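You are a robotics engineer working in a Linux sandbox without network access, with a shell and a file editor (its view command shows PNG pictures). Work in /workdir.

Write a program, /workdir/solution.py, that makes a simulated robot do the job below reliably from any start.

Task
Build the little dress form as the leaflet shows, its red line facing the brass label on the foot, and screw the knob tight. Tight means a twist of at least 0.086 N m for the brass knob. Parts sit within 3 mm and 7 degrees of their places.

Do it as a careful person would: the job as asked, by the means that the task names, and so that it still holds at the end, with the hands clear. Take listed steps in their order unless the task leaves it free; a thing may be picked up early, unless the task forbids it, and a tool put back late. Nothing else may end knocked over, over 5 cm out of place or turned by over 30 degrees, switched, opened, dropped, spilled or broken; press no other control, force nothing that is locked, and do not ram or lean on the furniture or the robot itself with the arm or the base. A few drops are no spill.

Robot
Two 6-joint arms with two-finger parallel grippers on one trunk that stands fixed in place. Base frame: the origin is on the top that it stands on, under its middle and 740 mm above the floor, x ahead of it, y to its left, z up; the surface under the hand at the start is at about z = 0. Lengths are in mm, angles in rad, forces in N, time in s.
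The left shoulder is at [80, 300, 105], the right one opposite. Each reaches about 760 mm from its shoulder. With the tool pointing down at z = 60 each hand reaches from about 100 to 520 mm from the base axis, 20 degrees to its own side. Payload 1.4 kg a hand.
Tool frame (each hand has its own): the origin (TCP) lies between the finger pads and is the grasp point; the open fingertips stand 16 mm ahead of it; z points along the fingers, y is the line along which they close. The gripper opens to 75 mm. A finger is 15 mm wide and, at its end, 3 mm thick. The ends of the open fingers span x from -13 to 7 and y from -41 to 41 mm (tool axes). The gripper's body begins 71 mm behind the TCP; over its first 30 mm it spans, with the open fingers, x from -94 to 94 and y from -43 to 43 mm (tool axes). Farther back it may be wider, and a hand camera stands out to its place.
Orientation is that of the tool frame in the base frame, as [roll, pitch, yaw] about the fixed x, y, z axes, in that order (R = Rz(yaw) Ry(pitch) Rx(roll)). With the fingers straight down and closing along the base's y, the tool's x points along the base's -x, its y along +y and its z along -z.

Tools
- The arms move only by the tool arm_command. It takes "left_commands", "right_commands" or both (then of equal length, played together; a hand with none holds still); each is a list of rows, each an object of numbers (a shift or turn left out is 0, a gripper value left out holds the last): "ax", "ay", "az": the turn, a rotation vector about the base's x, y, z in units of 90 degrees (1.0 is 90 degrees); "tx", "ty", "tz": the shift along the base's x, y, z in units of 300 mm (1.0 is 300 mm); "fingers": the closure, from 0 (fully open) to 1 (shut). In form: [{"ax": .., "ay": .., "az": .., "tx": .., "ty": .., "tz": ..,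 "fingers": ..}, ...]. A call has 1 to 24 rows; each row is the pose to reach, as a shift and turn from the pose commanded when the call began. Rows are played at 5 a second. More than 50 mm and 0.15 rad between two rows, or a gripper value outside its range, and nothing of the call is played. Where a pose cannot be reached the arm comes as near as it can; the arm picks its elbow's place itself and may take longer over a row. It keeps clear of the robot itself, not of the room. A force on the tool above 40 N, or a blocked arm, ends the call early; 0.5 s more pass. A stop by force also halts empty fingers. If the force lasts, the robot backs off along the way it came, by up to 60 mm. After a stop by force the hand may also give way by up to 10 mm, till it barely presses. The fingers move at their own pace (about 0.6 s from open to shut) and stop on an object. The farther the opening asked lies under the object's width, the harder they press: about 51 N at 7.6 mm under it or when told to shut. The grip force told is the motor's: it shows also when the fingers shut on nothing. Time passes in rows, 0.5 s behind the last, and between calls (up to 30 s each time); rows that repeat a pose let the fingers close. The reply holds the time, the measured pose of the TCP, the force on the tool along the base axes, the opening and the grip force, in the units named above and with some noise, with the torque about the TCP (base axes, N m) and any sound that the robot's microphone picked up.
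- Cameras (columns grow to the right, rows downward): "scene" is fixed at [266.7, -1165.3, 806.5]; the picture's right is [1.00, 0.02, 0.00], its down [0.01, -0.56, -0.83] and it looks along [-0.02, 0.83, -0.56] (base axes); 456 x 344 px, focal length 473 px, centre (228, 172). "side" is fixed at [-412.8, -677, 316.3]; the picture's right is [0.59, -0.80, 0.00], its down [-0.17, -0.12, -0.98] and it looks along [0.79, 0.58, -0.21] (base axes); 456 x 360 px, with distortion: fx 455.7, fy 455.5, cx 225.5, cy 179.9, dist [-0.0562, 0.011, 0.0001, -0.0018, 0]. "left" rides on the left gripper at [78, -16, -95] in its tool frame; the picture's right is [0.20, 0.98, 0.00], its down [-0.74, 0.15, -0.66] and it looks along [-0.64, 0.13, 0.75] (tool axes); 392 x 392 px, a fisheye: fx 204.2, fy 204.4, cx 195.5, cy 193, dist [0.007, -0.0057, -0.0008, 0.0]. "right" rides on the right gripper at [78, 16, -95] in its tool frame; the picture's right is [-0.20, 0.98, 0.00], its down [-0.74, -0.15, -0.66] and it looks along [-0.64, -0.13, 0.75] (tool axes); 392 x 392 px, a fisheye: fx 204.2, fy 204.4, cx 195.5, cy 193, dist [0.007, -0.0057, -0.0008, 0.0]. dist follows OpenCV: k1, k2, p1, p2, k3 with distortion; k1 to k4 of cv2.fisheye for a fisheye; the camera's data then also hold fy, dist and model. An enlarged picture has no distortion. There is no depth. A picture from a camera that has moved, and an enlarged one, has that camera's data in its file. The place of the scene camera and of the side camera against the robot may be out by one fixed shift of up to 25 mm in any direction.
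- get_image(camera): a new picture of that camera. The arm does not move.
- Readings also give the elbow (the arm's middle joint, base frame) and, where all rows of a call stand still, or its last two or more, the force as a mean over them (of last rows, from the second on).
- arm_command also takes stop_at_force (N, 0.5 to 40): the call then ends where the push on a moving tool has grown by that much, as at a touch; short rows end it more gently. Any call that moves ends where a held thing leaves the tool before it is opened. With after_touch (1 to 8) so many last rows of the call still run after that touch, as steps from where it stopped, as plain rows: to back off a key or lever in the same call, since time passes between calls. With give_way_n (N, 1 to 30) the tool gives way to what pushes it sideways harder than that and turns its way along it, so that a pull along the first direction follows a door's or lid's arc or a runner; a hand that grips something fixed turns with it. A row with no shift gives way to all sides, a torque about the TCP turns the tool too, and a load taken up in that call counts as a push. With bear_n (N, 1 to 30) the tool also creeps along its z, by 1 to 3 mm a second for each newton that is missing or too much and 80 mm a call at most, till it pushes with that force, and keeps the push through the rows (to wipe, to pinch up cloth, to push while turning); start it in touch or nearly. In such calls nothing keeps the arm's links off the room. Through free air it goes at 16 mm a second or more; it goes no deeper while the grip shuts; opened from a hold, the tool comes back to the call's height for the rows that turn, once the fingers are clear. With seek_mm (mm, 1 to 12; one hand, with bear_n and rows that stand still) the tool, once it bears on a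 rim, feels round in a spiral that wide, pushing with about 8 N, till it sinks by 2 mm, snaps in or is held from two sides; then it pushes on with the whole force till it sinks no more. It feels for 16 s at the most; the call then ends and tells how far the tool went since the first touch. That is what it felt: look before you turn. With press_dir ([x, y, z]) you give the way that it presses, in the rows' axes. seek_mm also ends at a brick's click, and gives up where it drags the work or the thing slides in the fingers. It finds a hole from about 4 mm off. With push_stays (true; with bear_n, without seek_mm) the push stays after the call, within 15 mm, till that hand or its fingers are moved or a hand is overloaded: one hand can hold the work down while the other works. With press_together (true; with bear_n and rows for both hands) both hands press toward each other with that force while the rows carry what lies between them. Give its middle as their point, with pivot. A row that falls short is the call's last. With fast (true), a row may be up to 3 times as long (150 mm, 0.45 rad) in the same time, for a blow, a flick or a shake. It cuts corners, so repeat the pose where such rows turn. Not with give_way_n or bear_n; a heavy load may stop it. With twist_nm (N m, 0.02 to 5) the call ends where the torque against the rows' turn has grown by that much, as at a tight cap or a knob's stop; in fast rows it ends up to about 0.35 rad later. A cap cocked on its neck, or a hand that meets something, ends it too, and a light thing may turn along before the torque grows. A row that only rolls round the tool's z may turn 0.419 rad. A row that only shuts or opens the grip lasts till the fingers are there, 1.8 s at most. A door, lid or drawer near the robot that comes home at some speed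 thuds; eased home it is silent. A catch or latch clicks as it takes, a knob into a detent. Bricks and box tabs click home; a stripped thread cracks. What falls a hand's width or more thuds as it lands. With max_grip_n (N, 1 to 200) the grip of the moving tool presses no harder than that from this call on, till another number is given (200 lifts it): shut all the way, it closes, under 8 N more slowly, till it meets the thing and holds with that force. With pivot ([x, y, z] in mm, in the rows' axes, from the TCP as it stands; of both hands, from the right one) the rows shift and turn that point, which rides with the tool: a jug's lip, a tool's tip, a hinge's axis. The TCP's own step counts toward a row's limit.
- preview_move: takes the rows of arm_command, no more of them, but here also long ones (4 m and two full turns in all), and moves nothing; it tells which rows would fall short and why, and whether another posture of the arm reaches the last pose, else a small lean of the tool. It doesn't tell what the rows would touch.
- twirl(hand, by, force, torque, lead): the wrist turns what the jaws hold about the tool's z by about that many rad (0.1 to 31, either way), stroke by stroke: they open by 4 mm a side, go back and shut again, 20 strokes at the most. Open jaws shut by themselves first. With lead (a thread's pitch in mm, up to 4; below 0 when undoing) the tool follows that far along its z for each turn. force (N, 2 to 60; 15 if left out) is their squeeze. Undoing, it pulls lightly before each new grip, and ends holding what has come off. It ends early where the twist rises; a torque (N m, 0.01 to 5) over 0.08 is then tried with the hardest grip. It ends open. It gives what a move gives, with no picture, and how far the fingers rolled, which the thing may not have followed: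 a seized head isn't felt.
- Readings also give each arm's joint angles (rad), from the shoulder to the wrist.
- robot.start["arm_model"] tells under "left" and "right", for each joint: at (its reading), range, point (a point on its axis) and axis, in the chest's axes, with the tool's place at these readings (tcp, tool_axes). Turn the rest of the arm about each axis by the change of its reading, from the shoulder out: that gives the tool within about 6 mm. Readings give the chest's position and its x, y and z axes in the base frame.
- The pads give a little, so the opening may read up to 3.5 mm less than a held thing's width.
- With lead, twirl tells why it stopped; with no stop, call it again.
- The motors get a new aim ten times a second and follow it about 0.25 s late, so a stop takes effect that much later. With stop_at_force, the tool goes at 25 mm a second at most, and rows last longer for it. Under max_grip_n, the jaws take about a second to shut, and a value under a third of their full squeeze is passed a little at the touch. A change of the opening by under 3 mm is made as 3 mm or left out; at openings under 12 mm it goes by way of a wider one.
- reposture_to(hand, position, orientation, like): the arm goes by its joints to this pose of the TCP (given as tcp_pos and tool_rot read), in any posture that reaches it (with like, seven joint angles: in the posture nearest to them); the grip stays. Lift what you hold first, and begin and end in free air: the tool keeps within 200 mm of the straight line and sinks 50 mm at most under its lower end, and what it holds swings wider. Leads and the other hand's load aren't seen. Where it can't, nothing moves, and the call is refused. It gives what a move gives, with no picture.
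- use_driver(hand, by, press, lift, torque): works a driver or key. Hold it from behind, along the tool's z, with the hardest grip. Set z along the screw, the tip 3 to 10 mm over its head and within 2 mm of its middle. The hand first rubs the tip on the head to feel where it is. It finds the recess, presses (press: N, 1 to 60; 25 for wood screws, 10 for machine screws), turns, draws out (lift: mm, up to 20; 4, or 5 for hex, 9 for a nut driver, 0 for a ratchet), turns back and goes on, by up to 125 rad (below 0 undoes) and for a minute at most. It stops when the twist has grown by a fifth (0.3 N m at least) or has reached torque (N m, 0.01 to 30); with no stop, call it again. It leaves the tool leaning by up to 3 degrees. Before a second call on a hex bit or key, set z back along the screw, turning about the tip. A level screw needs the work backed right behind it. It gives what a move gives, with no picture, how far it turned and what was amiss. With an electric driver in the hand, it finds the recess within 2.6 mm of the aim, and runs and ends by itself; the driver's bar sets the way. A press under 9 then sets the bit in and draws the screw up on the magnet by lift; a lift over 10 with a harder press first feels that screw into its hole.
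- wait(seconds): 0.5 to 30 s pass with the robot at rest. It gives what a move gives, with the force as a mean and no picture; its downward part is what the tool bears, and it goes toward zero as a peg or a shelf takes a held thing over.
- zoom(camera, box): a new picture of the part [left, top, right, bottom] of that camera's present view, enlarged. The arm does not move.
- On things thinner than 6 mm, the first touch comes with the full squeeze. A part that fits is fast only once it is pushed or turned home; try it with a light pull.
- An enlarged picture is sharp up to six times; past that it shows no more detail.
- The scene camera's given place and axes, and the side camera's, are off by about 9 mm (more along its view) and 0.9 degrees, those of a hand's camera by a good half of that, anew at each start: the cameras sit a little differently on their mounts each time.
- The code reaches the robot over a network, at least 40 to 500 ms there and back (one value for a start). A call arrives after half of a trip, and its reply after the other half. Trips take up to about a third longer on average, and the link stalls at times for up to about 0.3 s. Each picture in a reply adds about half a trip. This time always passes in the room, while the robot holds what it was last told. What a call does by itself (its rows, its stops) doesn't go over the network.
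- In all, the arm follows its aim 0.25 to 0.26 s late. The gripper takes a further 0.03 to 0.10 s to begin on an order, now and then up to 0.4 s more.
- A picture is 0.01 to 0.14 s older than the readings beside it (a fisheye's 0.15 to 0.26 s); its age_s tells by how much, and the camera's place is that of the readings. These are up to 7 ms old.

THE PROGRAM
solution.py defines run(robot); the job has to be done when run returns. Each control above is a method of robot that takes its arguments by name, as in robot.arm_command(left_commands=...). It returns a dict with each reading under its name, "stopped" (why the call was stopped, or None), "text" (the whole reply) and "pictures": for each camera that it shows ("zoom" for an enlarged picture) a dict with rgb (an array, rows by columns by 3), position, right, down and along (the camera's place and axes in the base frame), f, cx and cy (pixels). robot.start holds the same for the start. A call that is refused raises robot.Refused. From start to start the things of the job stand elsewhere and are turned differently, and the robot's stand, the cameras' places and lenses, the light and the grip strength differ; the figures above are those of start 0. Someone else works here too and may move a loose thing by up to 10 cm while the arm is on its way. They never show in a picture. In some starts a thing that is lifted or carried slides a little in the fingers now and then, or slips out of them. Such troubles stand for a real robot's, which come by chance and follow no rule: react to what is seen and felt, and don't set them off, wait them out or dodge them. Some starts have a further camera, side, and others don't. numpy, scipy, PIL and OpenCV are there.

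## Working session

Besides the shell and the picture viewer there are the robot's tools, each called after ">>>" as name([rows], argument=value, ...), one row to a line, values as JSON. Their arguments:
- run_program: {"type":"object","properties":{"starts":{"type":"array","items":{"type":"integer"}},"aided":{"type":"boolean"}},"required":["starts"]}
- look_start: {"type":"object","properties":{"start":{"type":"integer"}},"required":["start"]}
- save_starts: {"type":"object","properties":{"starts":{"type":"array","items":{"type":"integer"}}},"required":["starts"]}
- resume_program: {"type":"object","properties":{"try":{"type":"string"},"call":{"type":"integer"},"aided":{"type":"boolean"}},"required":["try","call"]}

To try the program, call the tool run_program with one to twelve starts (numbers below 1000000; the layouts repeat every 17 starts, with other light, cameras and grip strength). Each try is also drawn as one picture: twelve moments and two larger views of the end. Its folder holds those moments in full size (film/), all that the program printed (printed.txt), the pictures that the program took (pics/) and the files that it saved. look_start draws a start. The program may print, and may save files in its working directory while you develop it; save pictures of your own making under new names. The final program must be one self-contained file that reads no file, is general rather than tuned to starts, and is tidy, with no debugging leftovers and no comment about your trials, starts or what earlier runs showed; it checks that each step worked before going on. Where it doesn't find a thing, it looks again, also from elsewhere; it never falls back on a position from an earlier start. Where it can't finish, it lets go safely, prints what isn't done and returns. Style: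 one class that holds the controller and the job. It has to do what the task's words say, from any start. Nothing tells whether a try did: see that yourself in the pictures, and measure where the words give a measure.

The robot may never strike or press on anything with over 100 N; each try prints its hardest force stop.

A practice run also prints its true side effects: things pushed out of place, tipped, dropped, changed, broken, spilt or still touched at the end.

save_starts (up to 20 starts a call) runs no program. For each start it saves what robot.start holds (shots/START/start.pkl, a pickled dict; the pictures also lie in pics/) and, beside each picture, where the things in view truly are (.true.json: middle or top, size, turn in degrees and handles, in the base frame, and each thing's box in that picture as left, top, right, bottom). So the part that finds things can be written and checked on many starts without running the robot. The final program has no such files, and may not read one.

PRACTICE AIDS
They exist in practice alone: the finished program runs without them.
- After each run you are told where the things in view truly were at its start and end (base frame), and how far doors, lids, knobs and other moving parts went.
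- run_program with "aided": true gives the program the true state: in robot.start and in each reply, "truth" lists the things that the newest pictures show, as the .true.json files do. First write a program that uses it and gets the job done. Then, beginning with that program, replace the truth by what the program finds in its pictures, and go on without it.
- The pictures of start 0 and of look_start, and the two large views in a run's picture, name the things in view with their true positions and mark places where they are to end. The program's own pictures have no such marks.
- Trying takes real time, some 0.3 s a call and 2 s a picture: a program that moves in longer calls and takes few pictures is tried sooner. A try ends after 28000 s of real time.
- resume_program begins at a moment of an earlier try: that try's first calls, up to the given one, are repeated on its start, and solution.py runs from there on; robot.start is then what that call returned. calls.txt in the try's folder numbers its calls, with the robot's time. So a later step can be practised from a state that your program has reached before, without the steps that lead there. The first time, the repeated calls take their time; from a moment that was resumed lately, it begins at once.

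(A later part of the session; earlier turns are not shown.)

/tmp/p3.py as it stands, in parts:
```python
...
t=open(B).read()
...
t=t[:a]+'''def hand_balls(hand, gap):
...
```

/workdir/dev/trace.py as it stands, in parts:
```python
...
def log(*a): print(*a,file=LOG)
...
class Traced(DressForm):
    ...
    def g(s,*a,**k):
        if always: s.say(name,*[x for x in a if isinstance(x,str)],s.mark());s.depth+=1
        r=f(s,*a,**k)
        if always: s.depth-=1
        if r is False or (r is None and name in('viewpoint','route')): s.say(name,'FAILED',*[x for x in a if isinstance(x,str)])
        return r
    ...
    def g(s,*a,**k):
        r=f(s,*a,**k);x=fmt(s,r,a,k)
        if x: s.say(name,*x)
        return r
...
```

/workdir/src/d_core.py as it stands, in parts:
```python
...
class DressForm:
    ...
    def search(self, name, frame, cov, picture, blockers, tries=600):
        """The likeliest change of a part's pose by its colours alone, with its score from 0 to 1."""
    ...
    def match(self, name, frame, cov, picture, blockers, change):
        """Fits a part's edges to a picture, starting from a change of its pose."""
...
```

>>> run_program(starts=[91,94,95,98,103,104,105,106,107,108,109,110], aided=true)

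```text
start 91: the program ran to its end; ended at 2164 s after 1292 calls; force stops 0; side effects: none; picture: runs/069_start91/film.png
truly, at the start (base frame, mm): iron foot middle [185.0, 157.0, 42.0], turned -109.0 degrees; felt ring middle [450.0, -308.0, 9.0], turned 133.0 degrees; turned sleeve middle [338.0, 217.0, 18.0], turned -93.0 degrees; oval plate middle [404.0, 91.0, 11.0], turned 40.0 degrees; seat section middle [486.0, 369.0, 18.0], turned 82.0 degrees; hip section middle [411.0, -23.0, 19.0], turned 135.0 degrees; waist section middle [564.0, 42.0, 18.0], turned 160.0 degrees; midriff section middle [333.0, -195.0, 18.0], turned 159.0 degrees; bust section middle [415.0, 519.0, 20.0], turned -153.0 degrees; shoulder section middle [166.0, -152.0, 36.0], turned -78.0 degrees; neck section middle [314.0, 66.0, 9.0], turned -23.0 degrees; neck disc middle [206.0, 315.0, 5.0], turned 23.0 degrees; brass knob middle [385.0, 236.0, 11.0], turned 5.0 degrees; leaflet middle [661.0, 441.0, 133.0], turned -90.0 degrees; figure card middle [668.0, -138.0, 120.0], turned -93.0 degrees
truly, at the end (base frame, mm): iron foot middle [185.0, 157.0, 42.0], turned -109.0 degrees; felt ring middle [186.0, 158.0, 29.0], turned -155.0 degrees; turned sleeve middle [185.0, 158.0, 56.0], turned -96.0 degrees; oval plate middle [185.0, 157.0, 85.0], turned 69.0 degrees; seat section middle [187.0, 157.0, 104.0], turned -109.0 degrees; hip section middle [187.0, 157.0, 131.0], turned -111.0 degrees; waist section middle [186.0, 157.0, 158.0], turned -112.0 degrees; midriff section middle [184.0, 158.0, 184.0], turned -111.0 degrees; bust section middle [182.0, 159.0, 212.0], turned -110.0 degrees; shoulder section middle [183.0, 158.0, 258.0], turned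 -108.0 degrees; neck section middle [185.0, 158.0, 262.0], turned 23.0 degrees; neck disc middle [185.0, 157.0, 276.0], turned 38.0 degrees; brass knob middle [185.0, 158.0, 295.0], turned -144.0 degrees

start 94: the program ran to its end; ended at 1807 s after 1354 calls; force stops 0; side effects: none; picture: runs/069_start94/film.png
truly, at the start (base frame, mm): iron foot middle [318.0, -103.0, 42.0], turned 5.0 degrees; felt ring middle [149.0, -372.0, 9.0], turned -1.0 degrees; turned sleeve middle [430.0, -61.0, 18.0], turned 61.0 degrees; oval plate middle [453.0, -164.0, 11.0], turned -78.0 degrees; seat section middle [344.0, 318.0, 18.0], turned 79.0 degrees; hip section middle [502.0, -285.0, 19.0], turned 102.0 degrees; waist section middle [342.0, 209.0, 18.0], turned 164.0 degrees; midriff section middle [420.0, -469.0, 18.0], turned 27.0 degrees; bust section middle [119.0, 146.0, 20.0], turned 149.0 degrees; shoulder section middle [379.0, -303.0, 36.0], turned -97.0 degrees; neck section middle [161.0, -55.0, 9.0], turned 106.0 degrees; neck disc middle [330.0, 34.0, 5.0], turned 172.0 degrees; brass knob middle [393.0, 107.0, 11.0], turned -86.0 degrees; leaflet middle [653.0, 226.0, 133.0], turned -90.0 degrees; figure card middle [658.0, -186.0, 120.0], turned -86.0 degrees
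truly, at the end (base frame, mm): iron foot middle [318.0, -103.0, 42.0], turned 5.0 degrees; felt ring middle [319.0, -102.0, 29.0], turned 82.0 degrees; turned sleeve middle [319.0, -103.0, 56.0], turned 41.0 degrees; oval plate middle [318.0, -102.0, 85.0], turned -175.0 degrees; seat section middle [318.0, -100.0, 104.0], turned 4.0 degrees; hip section middle [318.0, -100.0, 131.0], turned 2.0 degrees; waist section middle [318.0, -101.0, 158.0], turned 2.0 degrees; midriff section middle [318.0, -102.0, 184.0], turned 3.0 degrees; bust section middle [318.0, -104.0, 212.0], turned 4.0 degrees; shoulder section middle [317.0, -103.0, 258.0], turned 5.0 degrees; neck section middle [317.0, -102.0, 262.0], turned 50.0 degrees; neck disc middle [317.0, -101.0, 276.0], turned 159.0 degrees; brass knob middle [317.0, -101.0, 295.0], turned 99.0 degrees

start 95: the program ran to its end; ended at 2116 s after 1274 calls; force stops 0; side effects: none; picture: runs/069_start95/film.png
truly, at the start (base frame, mm): iron foot middle [134.0, 128.0, 42.0], turned -157.0 degrees; felt ring middle [330.0, -180.0, 9.0], turned -92.0 degrees; turned sleeve middle [267.0, 74.0, 18.0], turned -105.0 degrees; oval plate middle [372.0, -41.0, 11.0], turned -35.0 degrees; seat section middle [244.0, 582.0, 18.0], turned -34.0 degrees; hip section middle [438.0, -158.0, 19.0], turned -77.0 degrees; waist section middle [273.0, 269.0, 18.0], turned -77.0 degrees; midriff section middle [342.0, 110.0, 18.0], turned 116.0 degrees; bust section middle [421.0, 450.0, 20.0], turned 180.0 degrees; shoulder section middle [182.0, -29.0, 36.0], turned -55.0 degrees; neck section middle [424.0, 114.0, 9.0], turned -75.0 degrees; neck disc middle [160.0, 255.0, 5.0], turned -74.0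 degrees; brass knob middle [482.0, 83.0, 11.0], turned -145.0 degrees; leaflet middle [609.0, 470.0, 133.0], turned -90.0 degrees; figure card middle [620.0, -58.0, 120.0], turned -90.0 degrees
truly, at the end (base frame, mm): iron foot middle [134.0, 128.0, 42.0], turned -158.0 degrees; felt ring middle [134.0, 128.0, 29.0], turned -28.0 degrees; turned sleeve middle [134.0, 128.0, 56.0], turned -64.0 degrees; oval plate middle [134.0, 127.0, 85.0], turned 22.0 degrees; seat section middle [135.0, 125.0, 104.0], turned -158.0 degrees; hip section middle [135.0, 125.0, 131.0], turned -160.0 degrees; waist section middle [135.0, 126.0, 158.0], turned -158.0 degrees; midriff section middle [134.0, 128.0, 184.0], turned -158.0 degrees; bust section middle [133.0, 129.0, 212.0], turned -157.0 degrees; shoulder section middle [134.0, 128.0, 258.0], turned -157.0 degrees; neck section middle [134.0, 126.0, 262.0], turned -33.0 degrees; neck disc middle [135.0, 126.0, 276.0], turned -44.0 degrees; brass knob middle [134.0, 126.0, 295.0], turned -101.0 degrees

start 98: the program ran to its end; ended at 2315 s after 1372 calls; force stops 0; side effects: none; picture: runs/069_start98/film.png
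truly, at the start (base frame, mm): iron foot middle [298.0, 233.0, 42.0], turned -90.0 degrees; felt ring middle [233.0, 15.0, 9.0], turned -71.0 degrees; turned sleeve middle [459.0, 181.0, 18.0], turned 88.0 degrees; oval plate middle [402.0, 84.0, 11.0], turned 103.0 degrees; seat section middle [361.0, 446.0, 18.0], turned -113.0 degrees; hip section middle [132.0, 43.0, 19.0], turned 32.0 degrees; waist section middle [483.0, 303.0, 18.0], turned 51.0 degrees; midriff section middle [260.0, -226.0, 18.0], turned -131.0 degrees; bust section middle [482.0, 444.0, 20.0], turned -92.0 degrees; shoulder section middle [487.0, -88.0, 36.0], turned 2.0 degrees; neck section middle [309.0, 338.0, 9.0], turned 100.0 degrees; neck disc middle [198.0, 313.0, 5.0], turned 162.0 degrees; brass knob middle [510.0, 85.0, 11.0], turned 115.0 degrees; leaflet middle [659.0, 420.0, 133.0], turned -90.0 degrees; figure card middle [668.0, -142.0, 120.0], turned -93.0 degrees
truly, at the end (base frame, mm): iron foot middle [298.0, 233.0, 42.0], turned -90.0 degrees; felt ring middle [298.0, 233.0, 29.0], turned -29.0 degrees; turned sleeve middle [297.0, 233.0, 56.0], turned 92.0 degrees; oval plate middle [297.0, 233.0, 85.0], turned 89.0 degrees; seat section middle [299.0, 232.0, 104.0], turned -92.0 degrees; hip section middle [299.0, 232.0, 131.0], turned -94.0 degrees; waist section middle [298.0, 232.0, 158.0], turned -94.0 degrees; midriff section middle [296.0, 232.0, 184.0], turned -93.0 degrees; bust section middle [294.0, 232.0, 212.0], turned -91.0 degrees; shoulder section middle [295.0, 232.0, 258.0], turned -89.0 degrees; neck section middle [297.0, 232.0, 262.0], turned 141.0 degrees; neck disc middle [297.0, 231.0, 276.0], turned -107.0 degrees; brass knob middle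 [297.0, 232.0, 295.0], turned -141.0 degrees

start 103: the program ran to its end; ended at 1838 s after 1271 calls; force stops 0; side effects: none; picture: runs/069_start103/film.png
truly, at the start (base frame, mm): iron foot middle [261.0, 35.0, 42.0], turned -140.0 degrees; felt ring middle [528.0, 95.0, 9.0], turned -1.0 degrees; turned sleeve middle [250.0, 184.0, 18.0], turned -48.0 degrees; oval plate middle [228.0, -146.0, 11.0], turned -134.0 degrees; seat section middle [381.0, 430.0, 18.0], turned -6.0 degrees; hip section middle [471.0, -51.0, 19.0], turned 40.0 degrees; waist section middle [434.0, 177.0, 18.0], turned -107.0 degrees; midriff section middle [152.0, -297.0, 18.0], turned 78.0 degrees; bust section middle [328.0, 192.0, 20.0], turned 77.0 degrees; shoulder section middle [419.0, 68.0, 36.0], turned 152.0 degrees; neck section middle [242.0, 334.0, 9.0], turned 20.0 degrees; neck disc middle [392.0, 361.0, 5.0], turned -14.0 degrees; brass knob middle [381.0, -77.0, 11.0], turned 53.0 degrees; leaflet middle [633.0, 379.0, 133.0], turned -85.0 degrees; figure card middle [649.0, -138.0, 120.0], turned -99.0 degrees
truly, at the end (base frame, mm): iron foot middle [261.0, 35.0, 42.0], turned -141.0 degrees; felt ring middle [262.0, 35.0, 29.0], turned -26.0 degrees; turned sleeve middle [261.0, 35.0, 56.0], turned -71.0 degrees; oval plate middle [261.0, 35.0, 85.0], turned -141.0 degrees; seat section middle [262.0, 34.0, 104.0], turned -142.0 degrees; hip section middle [262.0, 33.0, 131.0], turned -144.0 degrees; waist section middle [261.0, 34.0, 158.0], turned -142.0 degrees; midriff section middle [259.0, 35.0, 184.0], turned -140.0 degrees; bust section middle [258.0, 37.0, 212.0], turned -141.0 degrees; shoulder section middle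 [258.0, 36.0, 258.0], turned -141.0 degrees; neck section middle [259.0, 35.0, 262.0], turned -75.0 degrees; neck disc middle [260.0, 34.0, 276.0], turned -29.0 degrees; brass knob middle [260.0, 34.0, 295.0], turned 124.0 degrees

start 104: the program ran to its end; ended at 1977 s after 1411 calls; force stops 0; side effects: none; picture: runs/069_start104/film.png
truly, at the start (base frame, mm): iron foot middle [324.0, 233.0, 42.0], turned -167.0 degrees; felt ring middle [382.0, 5.0, 9.0], turned 169.0 degrees; turned sleeve middle [426.0, 113.0, 18.0], turned 175.0 degrees; oval plate middle [180.0, -22.0, 11.0], turned -76.0 degrees; seat section middle [360.0, 421.0, 18.0], turned -158.0 degrees; hip section middle [422.0, -152.0, 19.0], turned -18.0 degrees; waist section middle [462.0, 279.0, 18.0], turned -83.0 degrees; midriff section middle [270.0, -158.0, 18.0], turned -13.0 degrees; bust section middle [237.0, 367.0, 20.0], turned -4.0 degrees; shoulder section middle [256.0, -251.0, 36.0], turned -14.0 degrees; neck section middle [211.0, 87.0, 9.0], turned -103.0 degrees; neck disc middle [198.0, 214.0, 5.0], turned 35.0 degrees; brass knob middle [481.0, 144.0, 11.0], turned -117.0 degrees; figure card middle [595.0, -188.0, 120.0], turned -93.0 degrees; leaflet middle [643.0, 451.0, 133.0], turned -92.0 degrees
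truly, at the end (base frame, mm): iron foot middle [324.0, 233.0, 42.0], turned -167.0 degrees; felt ring middle [324.0, 233.0, 29.0], turned -164.0 degrees; turned sleeve middle [325.0, 233.0, 56.0], turned -174.0 degrees; oval plate middle [324.0, 233.0, 85.0], turned 12.0 degrees; seat section middle [324.0, 231.0, 104.0], turned -167.0 degrees; hip section middle [324.0, 231.0, 131.0], turned -169.0 degrees; waist section middle [324.0, 232.0, 158.0], turned -168.0 degrees; midriff section middle [323.0, 234.0, 184.0], turned -169.0 degrees; bust section middle [323.0, 236.0, 212.0], turned -167.0 degrees; shoulder section middle [324.0, 235.0, 258.0], turned -166.0 degrees; neck section middle [324.0, 234.0, 262.0], turned -36.0 degrees; neck disc middle [324.0, 233.0, 276.0], turned 152.0 degrees; brass knob middle [324.0, 233.0, 295.0], turned 147.0 degrees

start 105: the program ran to its end; ended at 2426 s after 1507 calls; force stops 0; side effects: none; picture: runs/069_start105/film.png
truly, at the start (base frame, mm): iron foot middle [221.0, 195.0, 42.0], turned -150.0 degrees; felt ring middle [489.0, 79.0, 9.0], turned -88.0 degrees; turned sleeve middle [468.0, 207.0, 18.0], turned 9.0 degrees; oval plate middle [223.0, 24.0, 11.0], turned 8.0 degrees; seat section middle [257.0, 469.0, 18.0], turned 86.0 degrees; hip section middle [421.0, -103.0, 19.0], turned -77.0 degrees; waist section middle [398.0, 93.0, 18.0], turned -102.0 degrees; midriff section middle [161.0, -173.0, 18.0], turned -85.0 degrees; bust section middle [379.0, 211.0, 20.0], turned -117.0 degrees; shoulder section middle [280.0, -279.0, 36.0], turned 5.0 degrees; neck section middle [552.0, 155.0, 9.0], turned 63.0 degrees; neck disc middle [305.0, 336.0, 5.0], turned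 -30.0 degrees; brass knob middle [308.0, 18.0, 11.0], turned 32.0 degrees; leaflet middle [665.0, 429.0, 133.0], turned -90.0 degrees; figure card middle [652.0, -71.0, 120.0], turned -96.0 degrees
truly, at the end (base frame, mm): iron foot middle [221.0, 195.0, 42.0], turned -151.0 degrees; felt ring middle [222.0, 196.0, 29.0], turned -54.0 degrees; turned sleeve middle [221.0, 195.0, 56.0], turned 12.0 degrees; oval plate middle [221.0, 195.0, 85.0], turned 29.0 degrees; seat section middle [222.0, 193.0, 104.0], turned -150.0 degrees; hip section middle [222.0, 193.0, 131.0], turned -152.0 degrees; waist section middle [221.0, 194.0, 158.0], turned -150.0 degrees; midriff section middle [220.0, 196.0, 184.0], turned -150.0 degrees; bust section middle [219.0, 198.0, 212.0], turned -150.0 degrees; shoulder section middle [220.0, 198.0, 258.0], turned -150.0 degrees; neck section middle [220.0, 196.0, 262.0], turned 39.0 degrees; neck disc middle [221.0, 195.0, 276.0], turned -17.0 degrees; brass knob middle [221.0, 196.0, 295.0], turned 117.0 degrees

start 106: the program ran to its end; ended at 2027 s after 1403 calls; force stops 0; side effects: none; picture: runs/069_start106/film.png
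truly, at the start (base frame, mm): iron foot middle [407.0, 90.0, 42.0], turned 19.0 degrees; felt ring middle [147.0, 117.0, 9.0], turned -154.0 degrees; turned sleeve middle [151.0, 285.0, 18.0], turned 150.0 degrees; oval plate middle [277.0, -310.0, 11.0], turned -59.0 degrees; seat section middle [306.0, 466.0, 18.0], turned -7.0 degrees; hip section middle [422.0, -250.0, 19.0], turned 178.0 degrees; waist section middle [314.0, 335.0, 18.0], turned 41.0 degrees; midriff section middle [267.0, -198.0, 18.0], turned 110.0 degrees; bust section middle [255.0, 191.0, 20.0], turned -88.0 degrees; shoulder section middle [281.0, -68.0, 36.0], turned -16.0 degrees; neck section middle [236.0, 18.0, 9.0], turned 104.0 degrees; neck disc middle [121.0, 450.0, 5.0], turned 112.0 degrees; brass knob middle [181.0, -111.0, 11.0], turned -153.0 degrees; leaflet middle [613.0, 392.0, 133.0], turned -88.0 degrees; figure card middle [625.0, -128.0, 120.0], turned -90.0 degrees
truly, at the end (base frame, mm): iron foot middle [407.0, 90.0, 42.0], turned 19.0 degrees; felt ring middle [408.0, 90.0, 29.0], turned -178.0 degrees; turned sleeve middle [407.0, 90.0, 56.0], turned 123.0 degrees; oval plate middle [408.0, 90.0, 85.0], turned 22.0 degrees; seat section middle [407.0, 92.0, 104.0], turned 21.0 degrees; hip section middle [407.0, 92.0, 131.0], turned 19.0 degrees; waist section middle [406.0, 91.0, 158.0], turned 20.0 degrees; midriff section middle [407.0, 90.0, 184.0], turned 20.0 degrees; bust section middle [408.0, 88.0, 212.0], turned 20.0 degrees; shoulder section middle [408.0, 89.0, 258.0], turned 18.0 degrees; neck section middle [407.0, 91.0, 262.0], turned 126.0 degrees; neck disc middle [406.0, 91.0, 276.0], turned 23.0 degrees; brass knob middle [407.0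, 91.0, 295.0], turned -137.0 degrees

start 107: the program ran to its end; ended at 2449 s after 1696 calls; force stops 0; side effects: none; picture: runs/069_start107/film.png
truly, at the start (base frame, mm): iron foot middle [440.0, -38.0, 42.0], turned -46.0 degrees; felt ring middle [194.0, -282.0, 9.0], turned -102.0 degrees; turned sleeve middle [135.0, 182.0, 18.0], turned -23.0 degrees; oval plate middle [159.0, -116.0, 11.0], turned -134.0 degrees; seat section middle [299.0, 393.0, 18.0], turned 83.0 degrees; hip section middle [601.0, -390.0, 19.0], turned -168.0 degrees; waist section middle [445.0, 163.0, 18.0], turned -65.0 degrees; midriff section middle [429.0, -223.0, 18.0], turned 180.0 degrees; bust section middle [330.0, 254.0, 20.0], turned -43.0 degrees; shoulder section middle [244.0, 116.0, 36.0], turned -145.0 degrees; neck section middle [279.0, -73.0, 9.0], turned -85.0 degrees; neck disc middle [332.0, 134.0, 5.0], turned 148.0 degrees; brass knob middle [481.0, -310.0, 11.0], turned 143.0 degrees; leaflet middle [649.0, 311.0, 133.0], turned -91.0 degrees; figure card middle [654.0, -206.0, 120.0], turned -91.0 degrees
truly, at the end (base frame, mm): iron foot middle [461.0, -117.0, 42.0], turned -44.0 degrees; felt ring middle [461.0, -117.0, 29.0], turned 146.0 degrees; turned sleeve middle [461.0, -117.0, 56.0], turned -85.0 degrees; oval plate middle [461.0, -117.0, 85.0], turned -46.0 degrees; seat section middle [462.0, -115.0, 104.0], turned -44.0 degrees; hip section middle [462.0, -115.0, 131.0], turned -46.0 degrees; waist section middle [461.0, -115.0, 158.0], turned -48.0 degrees; midriff section middle [460.0, -117.0, 184.0], turned -46.0 degrees; bust section middle [458.0, -118.0, 212.0], turned -45.0 degrees; shoulder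 section middle [459.0, -118.0, 258.0], turned -44.0 degrees; neck section middle [460.0, -116.0, 262.0], turned -107.0 degrees; neck disc middle [460.0, -117.0, 276.0], turned 167.0 degrees; brass knob middle [460.0, -116.0, 295.0], turned -170.0 degrees

start 108: the program ran to its end; ended at 2402 s after 1492 calls; force stops 0; side effects: none; picture: runs/069_start108/film.png
truly, at the start (base frame, mm): iron foot middle [185.0, 157.0, 42.0], turned -109.0 degrees; felt ring middle [450.0, -308.0, 9.0], turned 133.0 degrees; turned sleeve middle [338.0, 217.0, 18.0], turned -93.0 degrees; oval plate middle [404.0, 91.0, 11.0], turned 40.0 degrees; seat section middle [486.0, 369.0, 18.0], turned 82.0 degrees; hip section middle [411.0, -23.0, 19.0], turned 135.0 degrees; waist section middle [564.0, 42.0, 18.0], turned 160.0 degrees; midriff section middle [333.0, -195.0, 18.0], turned 159.0 degrees; bust section middle [415.0, 519.0, 20.0], turned -153.0 degrees; shoulder section middle [166.0, -152.0, 36.0], turned -78.0 degrees; neck section middle [314.0, 66.0, 9.0], turned -23.0 degrees; neck disc middle [206.0, 315.0, 5.0], turned 23.0 degrees; brass knob middle [385.0, 236.0, 11.0], turned 5.0 degrees; leaflet middle [661.0, 441.0, 133.0], turned -90.0 degrees; figure card middle [668.0, -138.0, 120.0], turned -93.0 degrees
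truly, at the end (base frame, mm): iron foot middle [185.0, 157.0, 42.0], turned -109.0 degrees; felt ring middle [186.0, 158.0, 29.0], turned -150.0 degrees; turned sleeve middle [186.0, 158.0, 56.0], turned -89.0 degrees; oval plate middle [185.0, 157.0, 85.0], turned 70.0 degrees; seat section middle [187.0, 157.0, 104.0], turned -108.0 degrees; hip section middle [187.0, 156.0, 131.0], turned -110.0 degrees; waist section middle [186.0, 156.0, 158.0], turned -111.0 degrees; midriff section middle [184.0, 158.0, 184.0], turned -111.0 degrees; bust section middle [182.0, 159.0, 212.0], turned -110.0 degrees; shoulder section middle [183.0, 158.0, 258.0], turned -108.0 degrees; neck section middle [185.0, 158.0, 262.0], turned 20.0 degrees; neck disc middle [185.0, 158.0, 276.0], turned 27.0 degrees; brass knob middle [184.0, 158.0, 295.0], turned -110.0 degrees

start 109: the program ran to its end; ended at 2322 s after 1481 calls; force stops 0; side effects: none; picture: runs/069_start109/film.png
truly, at the start (base frame, mm): iron foot middle [379.0, 25.0, 42.0], turned 87.0 degrees; felt ring middle [518.0, 48.0, 9.0], turned -86.0 degrees; turned sleeve middle [196.0, 271.0, 18.0], turned 68.0 degrees; oval plate middle [227.0, -35.0, 11.0], turned 61.0 degrees; seat section middle [502.0, 158.0, 18.0], turned 81.0 degrees; hip section middle [451.0, -325.0, 19.0], turned 23.0 degrees; waist section middle [236.0, 106.0, 18.0], turned -147.0 degrees; midriff section middle [81.0, -141.0, 18.0], turned -165.0 degrees; bust section middle [336.0, 485.0, 20.0], turned -116.0 degrees; shoulder section middle [357.0, -220.0, 36.0], turned -91.0 degrees; neck section middle [428.0, 244.0, 9.0], turned -142.0 degrees; neck disc middle [364.0, 206.0, 5.0], turned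 -179.0 degrees; brass knob middle [460.0, -110.0, 11.0], turned -17.0 degrees; leaflet middle [654.0, 346.0, 133.0], turned -91.0 degrees; figure card middle [640.0, -158.0, 120.0], turned -88.0 degrees
truly, at the end (base frame, mm): iron foot middle [401.0, 118.0, 42.0], turned 65.0 degrees; felt ring middle [401.0, 118.0, 29.0], turned -63.0 degrees; turned sleeve middle [401.0, 119.0, 56.0], turned 51.0 degrees; oval plate middle [400.0, 118.0, 85.0], turned 64.0 degrees; seat section middle [398.0, 119.0, 104.0], turned 64.0 degrees; hip section middle [398.0, 119.0, 131.0], turned 62.0 degrees; waist section middle [399.0, 118.0, 158.0], turned 61.0 degrees; midriff section middle [401.0, 117.0, 184.0], turned 63.0 degrees; bust section middle [403.0, 117.0, 212.0], turned 63.0 degrees; shoulder section middle [402.0, 117.0, 258.0], turned 64.0 degrees; neck section middle [401.0, 118.0, 262.0], turned -153.0 degrees; neck disc middle [401.0, 117.0, 276.0], turned -168.0 degrees; brass knob middle [400.0, 118.0, 295.0], turned -129.0 degrees

start 110: the program ran to its end; ended at 1931 s after 1305 calls; force stops 0; side effects: none; picture: runs/069_start110/film.png
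truly, at the start (base frame, mm): iron foot middle [401.0, 4.0, 42.0], turned -15.0 degrees; felt ring middle [181.0, 41.0, 9.0], turned 29.0 degrees; turned sleeve middle [143.0, 381.0, 18.0], turned 102.0 degrees; oval plate middle [293.0, -266.0, 11.0], turned 88.0 degrees; seat section middle [447.0, 481.0, 18.0], turned -51.0 degrees; hip section middle [445.0, -144.0, 19.0], turned -36.0 degrees; waist section middle [472.0, 236.0, 18.0], turned -173.0 degrees; midriff section middle [205.0, -212.0, 18.0], turned -100.0 degrees; bust section middle [575.0, 90.0, 20.0], turned -172.0 degrees; shoulder section middle [236.0, 183.0, 36.0], turned -178.0 degrees; neck section middle [342.0, 401.0, 9.0], turned -161.0 degrees; neck disc middle [252.0, 468.0, 5.0], turned -81.0 degrees; brass knob middle [317.0, 193.0, 11.0], turned 154.0 degrees; leaflet middle [644.0, 445.0, 133.0], turned -92.0 degrees; figure card middle [662.0, -143.0, 120.0], turned -93.0 degrees
truly, at the end (base frame, mm): iron foot middle [401.0, 4.0, 42.0], turned -15.0 degrees; felt ring middle [402.0, 4.0, 29.0], turned 1.0 degrees; turned sleeve middle [401.0, 4.0, 56.0], turned -46.0 degrees; oval plate middle [401.0, 5.0, 85.0], turned -16.0 degrees; seat section middle [401.0, 6.0, 104.0], turned -16.0 degrees; hip section middle [401.0, 6.0, 131.0], turned -18.0 degrees; waist section middle [401.0, 5.0, 158.0], turned -17.0 degrees; midriff section middle [400.0, 4.0, 184.0], turned -16.0 degrees; bust section middle [400.0, 2.0, 212.0], turned -16.0 degrees; shoulder section middle [400.0, 3.0, 258.0], turned -15.0 degrees; neck section middle [400.0, 5.0, 262.0], turned 158.0 degrees; neck disc middle [400.0, 4.0, 276.0], turned -59.0 degrees; brass knob middle [400.0, 5.0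, 295.0], turned 121.0 degrees
```

```bash
cd /workdir && ./sm 069
```

```text
== 91:   2164 end #1292 cpu 106 |  STOPPED x3, confirm! x1, lose sleeve x1, move! x1, pick! x1, rock x1, route! x1, take_view! x7,
 inspect twists [-2.6 -0.6 -2.7 -3.4 -2.7 -0.6  1. ] [ 0.04 -0.36] max 0.8 knob 324 true [-0.33 -0.22] max 1.1 yaws [-2, 0, -2, -3, -2, -1, 1]
== 94:   1807 end #1354 cpu 110 |  STOPPED x4, lower! x1, move! x2, rock x1, route! x2,
 inspect twists [-0.2 -1.  -2.9 -2.8 -1.7 -0.7 -0.1] [-0.57  0.22] max 0.6 knob 94 true [-1.    2.09] max 2.3 yaws [0, -1, -3, -3, -2, -1, 0]
== 95:   2116 end #1274 cpu 108 |  lower! x1, move! x5, rock x1, route! x5, take_view! x6,
 inspect twists [-0.  -1.1 -1.1 -0.7 -0.5  0.3  1.3] [0.37 1.31] max 1.4 knob 56 true [-0.03  2.  ] max 2.0 yaws [0, 0, -2, 0, 0, 1, 1]
== 98:   2314 end #1372 cpu 126 |  STOPPED x3, confirm! x1, lose hip x1, lose knob x1, lose ring x1, move! x2, pick! x1, rock x1, still_held! x2,
 inspect twists [-1.  -1.8 -4.  -4.5 -3.4 -0.9  0.9] [ 0.58 -0.98] max 1.4 knob 308 true [ 0.97 -1.  ] max 1.6 yaws [-1, -2, -4, -4, -3, -1, 1]
== 103:   1838 end #1271 cpu 124 |  SOUND x1, STOPPED x2, lose waist x1, move! x1, rock x1, still_held! x1,
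 inspect twists [ 0.2 -0.8 -2.9 -1.1  0.6  0.1 -0.3] [ 1.79 -0.33] max 1.8 knob 265 true [ 1.7  -0.67] max 1.8 yaws [0, -1, -3, -1, 1, 0, 0]
== 104:   1977 end #1411 cpu 125 |  STOPPED x1, rock x1,
 inspect twists [-0.1 -0.  -1.8 -1.2 -1.5 -0.4  0.9] [ 0.17 -0.65] max 0.9 knob 313 true [-0.48  0.05] max 0.8 yaws [-1, 0, -2, -1, -2, 0, 1]
== 105:   2426 end #1507 cpu 117 |  STOPPED x2, lower! x2, rock x2, take_view! x8,
 inspect twists [-0.2  0.7 -0.7 -0.1 -0.3  0.   0.4] [ 0.5  -0.23] max 0.8 knob 267 true [-0.61 -1.11] max 1.3 yaws [0, 1, -1, 1, 1, 1, 1]
== 106:   2027 end #1403 cpu 114 |  STOPPED x1, confirm! x1, lose sleeve x1, lower! x4, pick! x1, rock x1,
 inspect twists [ 2.8  2.7  0.8  1.3  1.5  1.  -0.2] [-0.12  0.17] max 0.7 knob 205 true [0.65 0.73] max 1.0 yaws [3, 2, 0, 1, 1, 1, -1]
== 107:   2449 end #1696 cpu 163 |  STOPPED x106, align! x2, lose foot x1, lower! x2, move! x50, put_aside x15, rock x1, route! x1, settle! x1,
 inspect twists [-1.9 -0.4 -2.5 -3.9 -2.3 -1.7 -0.4] [-0.9  -0.25] max 0.9 knob 234 true [-0.74 -0.11] max 1.5 yaws [-2, 0, -2, -4, -2, -1, 0]
== 108:   2402 end #1492 cpu 136 |  SOUND x1, STOPPED x4, confirm! x1, lose bust x1, lose neck x2, lose plate x1, lower! x1, move! x4, pick! x1, rock x1, route! x1, still_held! x3, take_view! x7,
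 inspect twists [-1.1  0.6 -1.4 -2.3 -2.2 -1.6  0.7] [ 0.51 -1.21] max 1.4 knob 358 true [-0.33 -0.22] max 1.1 yaws [-1, 1, -1, -2, -2, -1, 1]
== 109:   2322 end #1481 cpu 137 |  SOUND x1, STOPPED x12, align! x1, lose foot x1, lose knob x1, lose shoulder x1, move! x1, pick! x1, put_aside x2, rock x1, still_held! x2,
 inspect twists [ 0.5 -0.1 -1.8 -1.9 -1.  -0.4 -0. ] [-0.8  -0.16] max 1.1 knob 167 true [-0.45  0.67] max 1.3 yaws [-1, -1, -3, -4, -2, -2, -1]
== 110:   1931 end #1305 cpu 117 |  STOPPED x3, confirm! x1, lose plate x1, lose ring x1, pick! x2, rock x1, still_held! x1,
 inspect twists [-0.7 -0.3 -2.  -1.6 -1.  -0.6  0.5] [-0.3  0.1] max 0.6 knob 136 true [-0.71  0.78] max 1.2 yaws [-1, -1, -3, -2, -1, -1, 0]
```

```bash
cd /workdir && grep -v '^ *p[0-9]' runs/069_start107/log.txt | cut -c1-170 | awk '{k=$0; sub(/^ *[0-9]+ */,"",k); if(k==p){n++} else {if(n)print "   (x" n+1 ")"; n=0; print}; p=k}' | sed -n 1,130p
```

```text
     0 survey #0
    77  map_table 684 [[376, -753, -690], [376, -693, -630], [559, -348, -255], [559, -258, -165], [562, -168, -78], [547, 102, 192], [547, 189, 279], [550, 276, 366], [5
    77 plan ring #60 [ 189.37 -278.27   -0.  ] right tilt 33 w 54 score 0.77 stack False
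    77 pick ring #60
    94  gap 48.3 0.6
    98  gap 46.8 2.0
   100 put_on ring #74
   120  watch False [-0.93 -0.58 88.79  1.17  0.55  0.62] F [-1.5, 0.5, 0.4] 
   120  watch False [-0.95 -0.54 88.66  1.33  0.44  0.65] F [-1.5, 0.5, 0.4] 
   120  align FAILED ring
   125 put_aside ring #88
   135  set_down ring #90
   148   press (4, 2)  6.2 [   8.51 -349.7   -19.61   -0.3     0.06   -4.69] F [1.2, -1.1, 4.2]
   152 plan ring #100 [ 190.01 -277.69    0.02] right tilt 36 w 54 score 0.77 stack False
   152 pick ring #100
   166  STOPPED stopped in row 2 (right hand): the held thing left the tool; the commanded pose is now the measured one
   168  gap 47.8 2.6
   171  STOPPED stopped in row 3 (right hand): the held thing left the tool; the commanded pose is now the measured one
   172  gap 47.9 2.7
   175  STOPPED stopped in row 3 (right hand): the held thing left the tool; the commanded pose is now the measured one
   177  gap 48.1 2.6
   181  gap 49.5 1.9
   182 put_on ring #125
   190  TRUE foot  [438.04 -32.17   0.05] ([461.0, -117.0, 42.0], -44.0, 'tilt', 0)
   190  lose foot #131
   190 put_aside ring #133
   190  set_down ring #133
   206   press (4, 2)  7.6 [ -76.39 -305.41  -19.5    -0.27   -0.1    -6.75] F [1.6, -0.2, 3.6]
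   211 plan ring #143 [ 189.65 -278.68    0.03] right tilt 18 w 54 score 0.80 stack False
   211 pick ring #143
   225  STOPPED stopped in row 2 (right hand): the held thing left the tool; the commanded pose is now the measured one
   227  gap 48.5 1.7
   229 put_on ring #158
   239  route FAILED left
   239  move FAILED left
   248  watch True [-1.01 -2.39 88.56 -0.2  -0.56  1.53] F [-0.7, -0.2, 0.3] 
   256  press (2, 2)  2.9 [-0.2   0.38 65.96 -0.3  -0.1   0.  ] F [1.1, -0.2, 0.3]
   256  watch True [ 0.31 -0.45 65.5   0.06 -1.21  0.43] F [1.1, -0.2, 0.3] 
   259  press (3, 2)  4.0 [ 0.3  -0.42 61.57 -0.14 -1.69  0.6 ] F [0.2, 0.3, 2.6]
   260  glide True [ 0.65 -0.47 61.07 -0.02 -1.17  0.31] F [-2.9, -1.4, 0.9]
   260  watch True [ 0.08 -0.97 62.01  0.58  1.19  0.69] F [-2.9, -1.4, 0.9] 
   260  lower FAILED ring
   266  watch True [-0.37 -1.43 67.56 -0.02  1.32 -0.36] F [-0.6, -0.3, 0.6] 
   274  watch True [ 0.9  -0.57 66.05 -0.47  0.04  0.05] F [1.5, 0.3, 0.5] 
   278  press (2, 2)  4.8 [-0.23  0.21 65.89 -0.25 -0.18 -0.27] F [1.6, 0.9, 1.5]
   278  watch True [ 0.03  0.11 65.65 -0.25 -0.4  -0.03] F [1.6, 0.9, 1.5] 
   281  press (3, 2)  2.7 [ 0.79  0.27 62.98 -0.28 -1.27  0.04] F [0.0, 1.1, 2.7]
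   282  STOPPED stopped in row 2 (right hand): the held thing left the tool; the commanded pose is now the measured one
   284  glide False [ 0.62  0.31 62.27 -0.36 -1.72  0.18] F [-0.3, 0.1, 0.6]
   284  watch True [-0.08  0.19 62.31  0.43  4.3   0.89] F [-0.3, 0.1, 0.6] 
   284  lower FAILED ring
   288  watch True [-0.19 -1.34 72.   -0.08  4.69 -0.29] F [-0.6, 0.0, 0.6] 
   289  STOPPED stopped in row 2 (right hand): the held thing left the tool; the commanded pose is now the measured one
   291  settle FAILED right
   291  align FAILED ring
   293 put_aside ring #207
   304  set_down ring #209
   312   STOPPED stopped in row 1 (right hand): the held thing left the tool; the commanded pose is now the measured one
   314   move FAILED right
   315   STOPPED stopped in row 2 (right hand): the held thing left the tool; the commanded pose is now the measured one
   317   move FAILED right
   322   STOPPED stopped in row 2 (right hand): the held thing left the tool; the commanded pose is now the measured one
   324   STOPPED stopped (right hand): the held thing left the tool; the commanded pose is now the measured one
   324   glide False [ -72.77 -307.87   16.8     0.86    0.89   -6.06] F [0.2, 0.5, -0.4]
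   324 put_aside ring #226
   324  set_down ring #226
   328   STOPPED stopped in row 2 (right hand): the held thing left the tool; the commanded pose is now the measured one
   330   move FAILED right
   331   STOPPED stopped in row 2 (right hand): the held thing left the tool; the commanded pose is now the measured one
   333   move FAILED right
   338   STOPPED stopped in row 2 (right hand): the held thing left the tool; the commanded pose is now the measured one
   339   STOPPED stopped (right hand): the held thing left the tool; the commanded pose is now the measured one
   (x2)
   340   glide False [ -73.01 -307.35   11.87    0.2    -0.37   -6.42] F [-0.6, 0.7, -0.7]
   340 put_aside ring #243
   340  set_down ring #243
   344   STOPPED stopped in row 1 (right hand): the held thing left the tool; the commanded pose is now the measured one
   346   move FAILED right
   350   STOPPED stopped in row 2 (right hand): the held thing left the tool; the commanded pose is now the measured one
   352   move FAILED right
   353   STOPPED stopped in row 2 (right hand): the held thing left the tool; the commanded pose is now the measured one
   355   move FAILED right
   356   STOPPED stopped in row 1 (right hand): the held thing left the tool; the commanded pose is now the measured one
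   358   STOPPED stopped (right hand): the held thing left the tool; the commanded pose is now the measured one
   358   move FAILED right
   358 put_aside ring #264
   358  set_down ring #264
   363   STOPPED stopped in row 2 (right hand): the held thing left the tool; the commanded pose is now the measured one
   365   move FAILED right
   367   STOPPED stopped in row 2 (right hand): the held thing left the tool; the commanded pose is now the measured one
   369   STOPPED stopped (right hand): the held thing left the tool; the commanded pose is now the measured one
   369   move FAILED right
   370   STOPPED stopped in row 2 (right hand): the held thing left the tool; the commanded pose is now the measured one
   372   move FAILED right
   373   STOPPED stopped in row 2 (right hand): the held thing left the tool; the commanded pose is now the measured one
   375   move FAILED right
   375 put_aside ring #283
   377  STOPPED stopped in row 2 (right hand): the held thing left the tool; the commanded pose is now the measured one
   378  move FAILED left
   379  STOPPED stopped in row 2 (right hand): the held thing left the tool; the commanded pose is now the measured one
   381  move FAILED right
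   382  STOPPED stopped in row 2 (right hand): the held thing left the tool; the commanded pose is now the measured one
   384  STOPPED stopped (right hand): the held thing left the tool; the commanded pose is now the measured one
   384  move FAILED right
   385  STOPPED stopped in row 2 (right hand): the held thing left the tool; the commanded pose is now the measured one
   387  STOPPED stopped (right hand): the held thing left the tool; the commanded pose is now the measured one
   387  move FAILED left
   387  set_down ring #295
   388   STOPPED stopped in row 2 (right hand): the held thing left the tool; the commanded pose is now the measured one
   390   move FAILED right
   393   STOPPED stopped in row 3 (right hand): the held thing left the tool; the commanded pose is now the measured one
   394   STOPPED stopped (right hand): the held thing left the tool; the commanded pose is now the measured one
   (x2)
   395   move FAILED right
   396   STOPPED stopped in row 2 (right hand): the held thing left the tool; the commanded pose is now the measured one
   398   STOPPED stopped (right hand): the held thing left the tool; the commanded pose is now the measured one
   398   move FAILED right
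   399   STOPPED stopped in row 2 (right hand): the held thing left the tool; the commanded pose is now the measured one
   400   move FAILED right
   402   STOPPED stopped in row 2 (right hand): the held thing left the tool; the commanded pose is now the measured one
   403   STOPPED stopped (right hand): the held thing left the tool; the commanded pose is now the measured one
   (x2)
   404   move FAILED right
   404   STOPPED stopped in row 2 (right hand): the held thing left the tool; the commanded pose is now the measured one
   406   move FAILED right
   406 put_aside ring #318
   408  set_down ring #319
   410   STOPPED stopped in row 2 (right hand): the held thing left the tool; the commanded pose is now the measured one
   412   move FAILED right
   414   STOPPED stopped in row 2 (right hand): the held thing left the tool; the commanded pose is now the measured one
```

```bash
cd /workdir && grep -n 'STOPPED\|plan\|lose\|TRUE\|FAILED\|put_aside\|SOUND' runs/069_start109/log.txt | cut -c1-170
```

```text
34:    76 plan ring #55 [519.16  47.11  -0.02] left tilt 33 w 54 score 0.99 stack False
40:    96  STOPPED stopped in row 3 (left hand): the held thing left the tool; the commanded pose is now the measured one
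43:   104  STOPPED stopped in row 2 (left hand): the held thing left the tool; the commanded pose is now the measured one
45:   109  STOPPED stopped in row 2 (left hand): the held thing left the tool; the commanded pose is now the measured one
48:   117  STOPPED stopped in row 4 (left hand): the held thing left the tool; the commanded pose is now the measured one
50:   122  STOPPED stopped in row 2 (left hand): the held thing left the tool; the commanded pose is now the measured one
53:   130  STOPPED stopped in row 4 (left hand): the held thing left the tool; the commanded pose is now the measured one
55:   135  STOPPED stopped in row 2 (left hand): the held thing left the tool; the commanded pose is now the measured one
70:   157  align FAILED ring
71:   162 put_aside ring #117
76:   182 plan ring #128 [517.67  46.9   -0.01] left tilt 33 w 54 score 0.99 stack False
82:   202  STOPPED stopped in row 2 (left hand): the held thing left the tool; the commanded pose is now the measured one
84:   206  STOPPED stopped in row 2 (left hand): the held thing left the tool; the commanded pose is now the measured one
86:   211  STOPPED stopped in row 4 (left hand): the held thing left the tool; the commanded pose is now the measured one
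92:   219  TRUE foot  [378.69  23.79   0.06] ([401.0, 118.0, 42.0], 65.0, 'tilt', 0)
93:   219  lose foot #159
96:   219 put_aside ring #161
102:   237 plan disc #171 [363.8  205.6   -0.01] left tilt 33 w 31 score 0.75 table [420. -30.]
114:   274 plan ring #195 [516.84  44.17  -0.  ] right tilt 33 w 54 score 0.99 stack False
144:   341 plan sleeve #238 [194.72 271.77  -0.01] right tilt 39 w 32 score 0.98 stack False
179:   426 plan plate #298 [226.05 -35.84  -0.04] right tilt 33 w 54 score 0.98 stack False
215:   508 plan seat #354 [504.2  156.81  -0.01] left tilt 15 w 22 score 0.67 stack False
248:   597 plan hip #415 [ 450.17 -328.96    0.02] right tilt 39 w 58 score 0.95 stack False
276:   664 plan waist #456 [233.93 106.41  -0.01] left tilt 33 w 52 score 0.68 table [240. -90.]
288:   713 plan waist #483 [240. -90.   0.] right tilt 45 w 52 score 0.96 stack False
313:   780 plan midriff #523 [  78.34 -143.58    0.02] left tilt 33 w 12 score 0.51 table [270. 180.]
324:   833 plan midriff #550 [270. 180.   0.] right tilt 45 w 50 score 0.92 stack False
358:   925 plan bust #608 [338.84 484.8    0.01] left tilt 33 w 58 score 0.55 table [240. -90.]
370:   974 plan bust #635 [240. -90.   0.] left tilt 33 w 22 score 0.70 stack False
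400:  1054 plan shoulder #688 [ 357.67 -222.21   -0.02] right tilt 9 w 54 score 0.45 table [ 330. -180.]
409:  1082  STOPPED stopped in row 5 (right hand): the held thing left the tool; the commanded pose is now the measured one
410:  1082  SOUND heard: thud
411:  1084  move FAILED right
413:  1093  TRUE shoulder held [ 330.23 -180.57   40.87] ([378.0, -217.0, 36.0], -91.0, 'tilt', 0)
414:  1093  lose shoulder #711
415:  1095  still_held FAILED shoulder
421:  1104 plan shoulder #718 [ 378.96 -218.32    0.01] right tilt 9 w 54 score 0.45 table [ 330. -180.]
432:  1145 plan shoulder #742 [ 330. -180.    0.] left tilt 39 w 6 score 0.54 stack False
464:  1219 plan neck #792 [427.4  243.48  -0.03] left tilt 42 w 29 score 0.97 stack False
489:  1281 plan disc #832 [421.41 -31.72  -0.05] left tilt 42 w 31 score 0.98 stack False
525:  1372 plan knob #897 [ 471.87 -115.91   10.72] left tilt 45 w 22 score 0.58 table [246.3  -40.91]
531:  1399  STOPPED stopped in row 5 (left hand): the held thing left the tool; the commanded pose is now the measured one
533:  1401  TRUE knob held [ 470.75 -117.57   51.07] ([460.0, -113.0, 11.0], 72.0, 'tilt', 90)
534:  1401  lose knob #913
535:  1404  still_held FAILED knob
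536:  1404 pick FAILED knob
540:  1420 plan knob #921 [ 473.2  -119.28   10.71] left tilt 45 w 22 score 0.58 table [246.3  -40.91]
552:  1467 plan knob #946 [246.3  -40.91  10.71] right tilt 69 w 22 score 0.95 stack False
```

```bash
cd /workdir && cat > t50.py <<'E'
import re,glob
rows=[]
for f in sorted(glob.glob('runs/0[4-9]*_start*/log.txt')):
    L=[l for l in open(f) if not re.match(r' *p\d',l)];i=0
    idx=[k for k,l in enumerate(L) if re.search(r' pick \w+ #',l)]+[len(L)]
    for a,b in zip(idx,idx[1:]):
        if 'pick ring' not in L[a]: continue
        seg=L[a:b];g=[k for k,l in enumerate(seg) if ' gap ' in l]
        if not g: continue
        after=seg[g[-1]+1:];t=''.join(after)
        gap,force=map(float,seg[g[-1]].split()[-2:])
        rows.append((force,gap,len(g),t.count('STOPPED'),t.count('lower FAILED'),'seated True' in t,t.count('lose ring'),f[5:-8]))
rows.sort()
import numpy as np
A=np.array([r[:7] for r in rows],float)
for lo,hi in((0,.94),(.95,1.2),(1.25,1.5),(1.55,1.8),(1.85,2.2),(2.25,9)):
    m=(A[:,0]>=lo)&(A[:,0]<=hi)
    if m.any(): print(lo,hi,m.sum(),'tries %.1f'%A[m,2].mean(),'stops',sorted(A[m,3].astype(int).tolist())[::-1][:12],'lowerfail',sorted(A[m,4].astype(int).tolist())[::-1][:12],'lost',A[m,6].sum())
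print([r for r in rows if r[3]>3])
print(np.bincount(A[:,2].astype(int)))
E
python t50.py; grep -v '^ *p[0-9]' runs/069_start107/log.txt | cut -c1-150 | grep -v 'STOPPED\|move FAILED' | sed -n 60,125p
```

```text
0.95 1.2 11 tries 2.9 stops [1, 0, 0, 0, 0, 0, 0, 0, 0, 0, 0] lowerfail [1, 0, 0, 0, 0, 0, 0, 0, 0, 0, 0] lost 4.0
1.25 1.5 16 tries 3.4 stops [1, 1, 0, 0, 0, 0, 0, 0, 0, 0, 0, 0] lowerfail [0, 0, 0, 0, 0, 0, 0, 0, 0, 0, 0, 0] lost 1.0
1.55 1.8 22 tries 2.7 stops [100, 1, 1, 0, 0, 0, 0, 0, 0, 0, 0, 0] lowerfail [2, 1, 1, 0, 0, 0, 0, 0, 0, 0, 0, 0] lost 7.0
1.85 2.2 46 tries 2.8 stops [1, 1, 1, 1, 1, 0, 0, 0, 0, 0, 0, 0] lowerfail [4, 2, 2, 1, 1, 1, 1, 0, 0, 0, 0, 0] lost 13.0
[(1.7, 48.5, 1, 100, 2, False, 0, '069_start107')]
[ 0 27 18 24 11  6  5  1  0  2  0  0  1]
   387  set_down ring #295
   406 put_aside ring #318
   408  set_down ring #319
   428 put_aside ring #342
   440  set_down ring #354
   463   glide False [ -73.01 -307.49   13.79   -0.14    0.15   -6.25] F [0.2, 0.2, -1.1]
   463 put_aside ring #380
   463  set_down ring #380
   473   glide False [ -72.53 -308.12   12.04    0.36   -0.21   -6.61] F [0.0, -0.1, 1.0]
   473 put_aside ring #390
   473  set_down ring #390
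   496   glide False [ -72.54 -307.96   12.43   -0.28    0.05   -6.18] F [-0.2, 0.6, 0.6]
   496 put_aside ring #414
   496  set_down ring #414
   506   glide False [ -72.15 -308.19   12.34    0.02   -0.24   -7.02] F [-0.6, 0.4, -0.5]
   506 put_aside ring #424
   506  set_down ring #424
   516   glide False [ -74.03 -308.5    11.      0.11    0.31   -5.84] F [-0.2, 0.3, 0.1]
   516 put_aside ring #434
   516  set_down ring #434
   534 put_aside ring #453
   534  set_down ring #453
   547   press (4, 2)  0.7 [ -73.14 -307.85  -12.88   -0.09    0.17   -6.03] F [-0.4, -0.1, -0.7]
   551 plan ring #467 [ 189.97 -280.21    0.05] right tilt 18 w 54 score 0.80 stack False
   551 pick ring #467
   567  gap 47.4 4.0
   572  gap 48.8 2.4
   576  gap 49.1 2.0
   577 put_on ring #488
   593  watch True [-0.8   1.39 89.75 -0.08  1.96 -0.6 ] F [0.3, -0.9, 1.2] 
   596  watch True [ 0.77 -0.14 65.58 -1.02  0.79  0.15] F [0.7, -0.7, 0.6] 
   600  watch True [ 0.06 -0.03 66.23 -0.64  0.17 -0.23] F [2.0, -0.8, 0.8] 
   602  press (3, 2)  4.1 [-0.53  0.61 62.12 -0.37  0.25 -0.26] F [2.1, -1.0, 4.3]
   603  glide True [-1.43  2.02 56.98  0.59  0.51  0.07] F [3.0, -0.8, 1.8]
   605  press (6, 3)  0.2 [-1.43  1.95 56.81  1.24  0.27 -0.04] F [1.6, -0.3, 3.1]
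   609  seated True [-0.13  0.07 -0.04 -0.49 -0.12  0.5 ]
   609 plan sleeve #511 [130.87 189.39  -0.  ] right tilt 18 w 32 score 0.51 stack False
   609 pick sleeve #511
   625  arrive right [-5.71 -2.9   9.26]
   635  gap 30.4 26.1
   636 put_on sleeve #526
   651  watch True [-2.46  0.71 68.1   0.01  0.23  2.02] F [2.2, -0.5, 0.7] 
   655  press (2, 2)  1.9 [ 0.09  0.74 48.64 -0.03  0.14  0.09] F [1.9, 0.0, 1.1]
   660  press (2, 2)  2.2 [ 0.39  0.66 51.06  0.36 -0.22 -0.15] F [3.1, 0.5, 1.2]
   668  press (2, 2)  3.6 [ 0.13  0.41 48.99  0.12  0.03 -0.09] F [2.6, 1.0, 1.1]
   668  watch True [ 0.21  0.35 47.21 -0.    0.07  0.1 ] F [2.6, 1.0, 1.1] 
   671  press (3, 2)  7.9 [-0.16 -0.06 39.29 -0.02  0.12  0.11] F [3.3, 1.2, 1.1]
   673  press (6, 3)  15.8 [-0.    0.28 23.54  0.23 -0.04  0.07] F [2.7, 0.6, 0.5]
   674  press (6, 3)  14.2 [-0.28  0.73  9.37  0.6  -0.27  0.14] F [1.9, 0.4, -0.2]
   676  press (3, 3)  7.4 [-0.05  0.71  2.    0.85 -0.41  0.09] F [2.5, 0.2, 0.0]
   677  press (2, 3)  2.1 [-0.26  0.77 -0.05  0.94 -0.41  0.14] F [2.9, -0.5, 2.7]
   681  seated True [-0.5   0.57 -0.31  0.07  0.04 -0.36]
   681 plan plate #559 [ 154.56 -109.78   -0.05] left tilt 39 w 54 score 0.90 stack False
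   681 pick plate #559
   690  arrive right [-4.38  6.78  4.81]
   710  gap 53.0 26.6
   711 put_on plate #576
   720  arrive left [ -0.91  -0.25 -14.29]
   724  watch True [-0.62 -2.1  19.1   0.01  1.94 -0.08] F [3.7, -2.4, 0.3] 
   734  press (2, 2)  4.4 [-0.2  -0.14 13.72  0.17  0.17 -0.08] F [3.8, -2.8, 0.7]
   734  watch True [ 0.4   0.19 13.46  0.19  0.24 -0.11] F [3.8, -2.8, 0.7] 
   736  press (3, 2)  10.6 [-0.1   0.01  2.87  0.21  0.48 -0.11] F [2.9, -2.8, 0.4]
   737  press (2, 3)  2.3 [ 0.33 -0.01  0.59  0.21  0.27 -0.12] F [2.8, -1.4, 1.6]
   741  seated True [-0.05  0.09  0.02  0.33  0.06  0.12]
   741 examine seat #598
   744  arrive right [0.65 0.15 7.  ]
```

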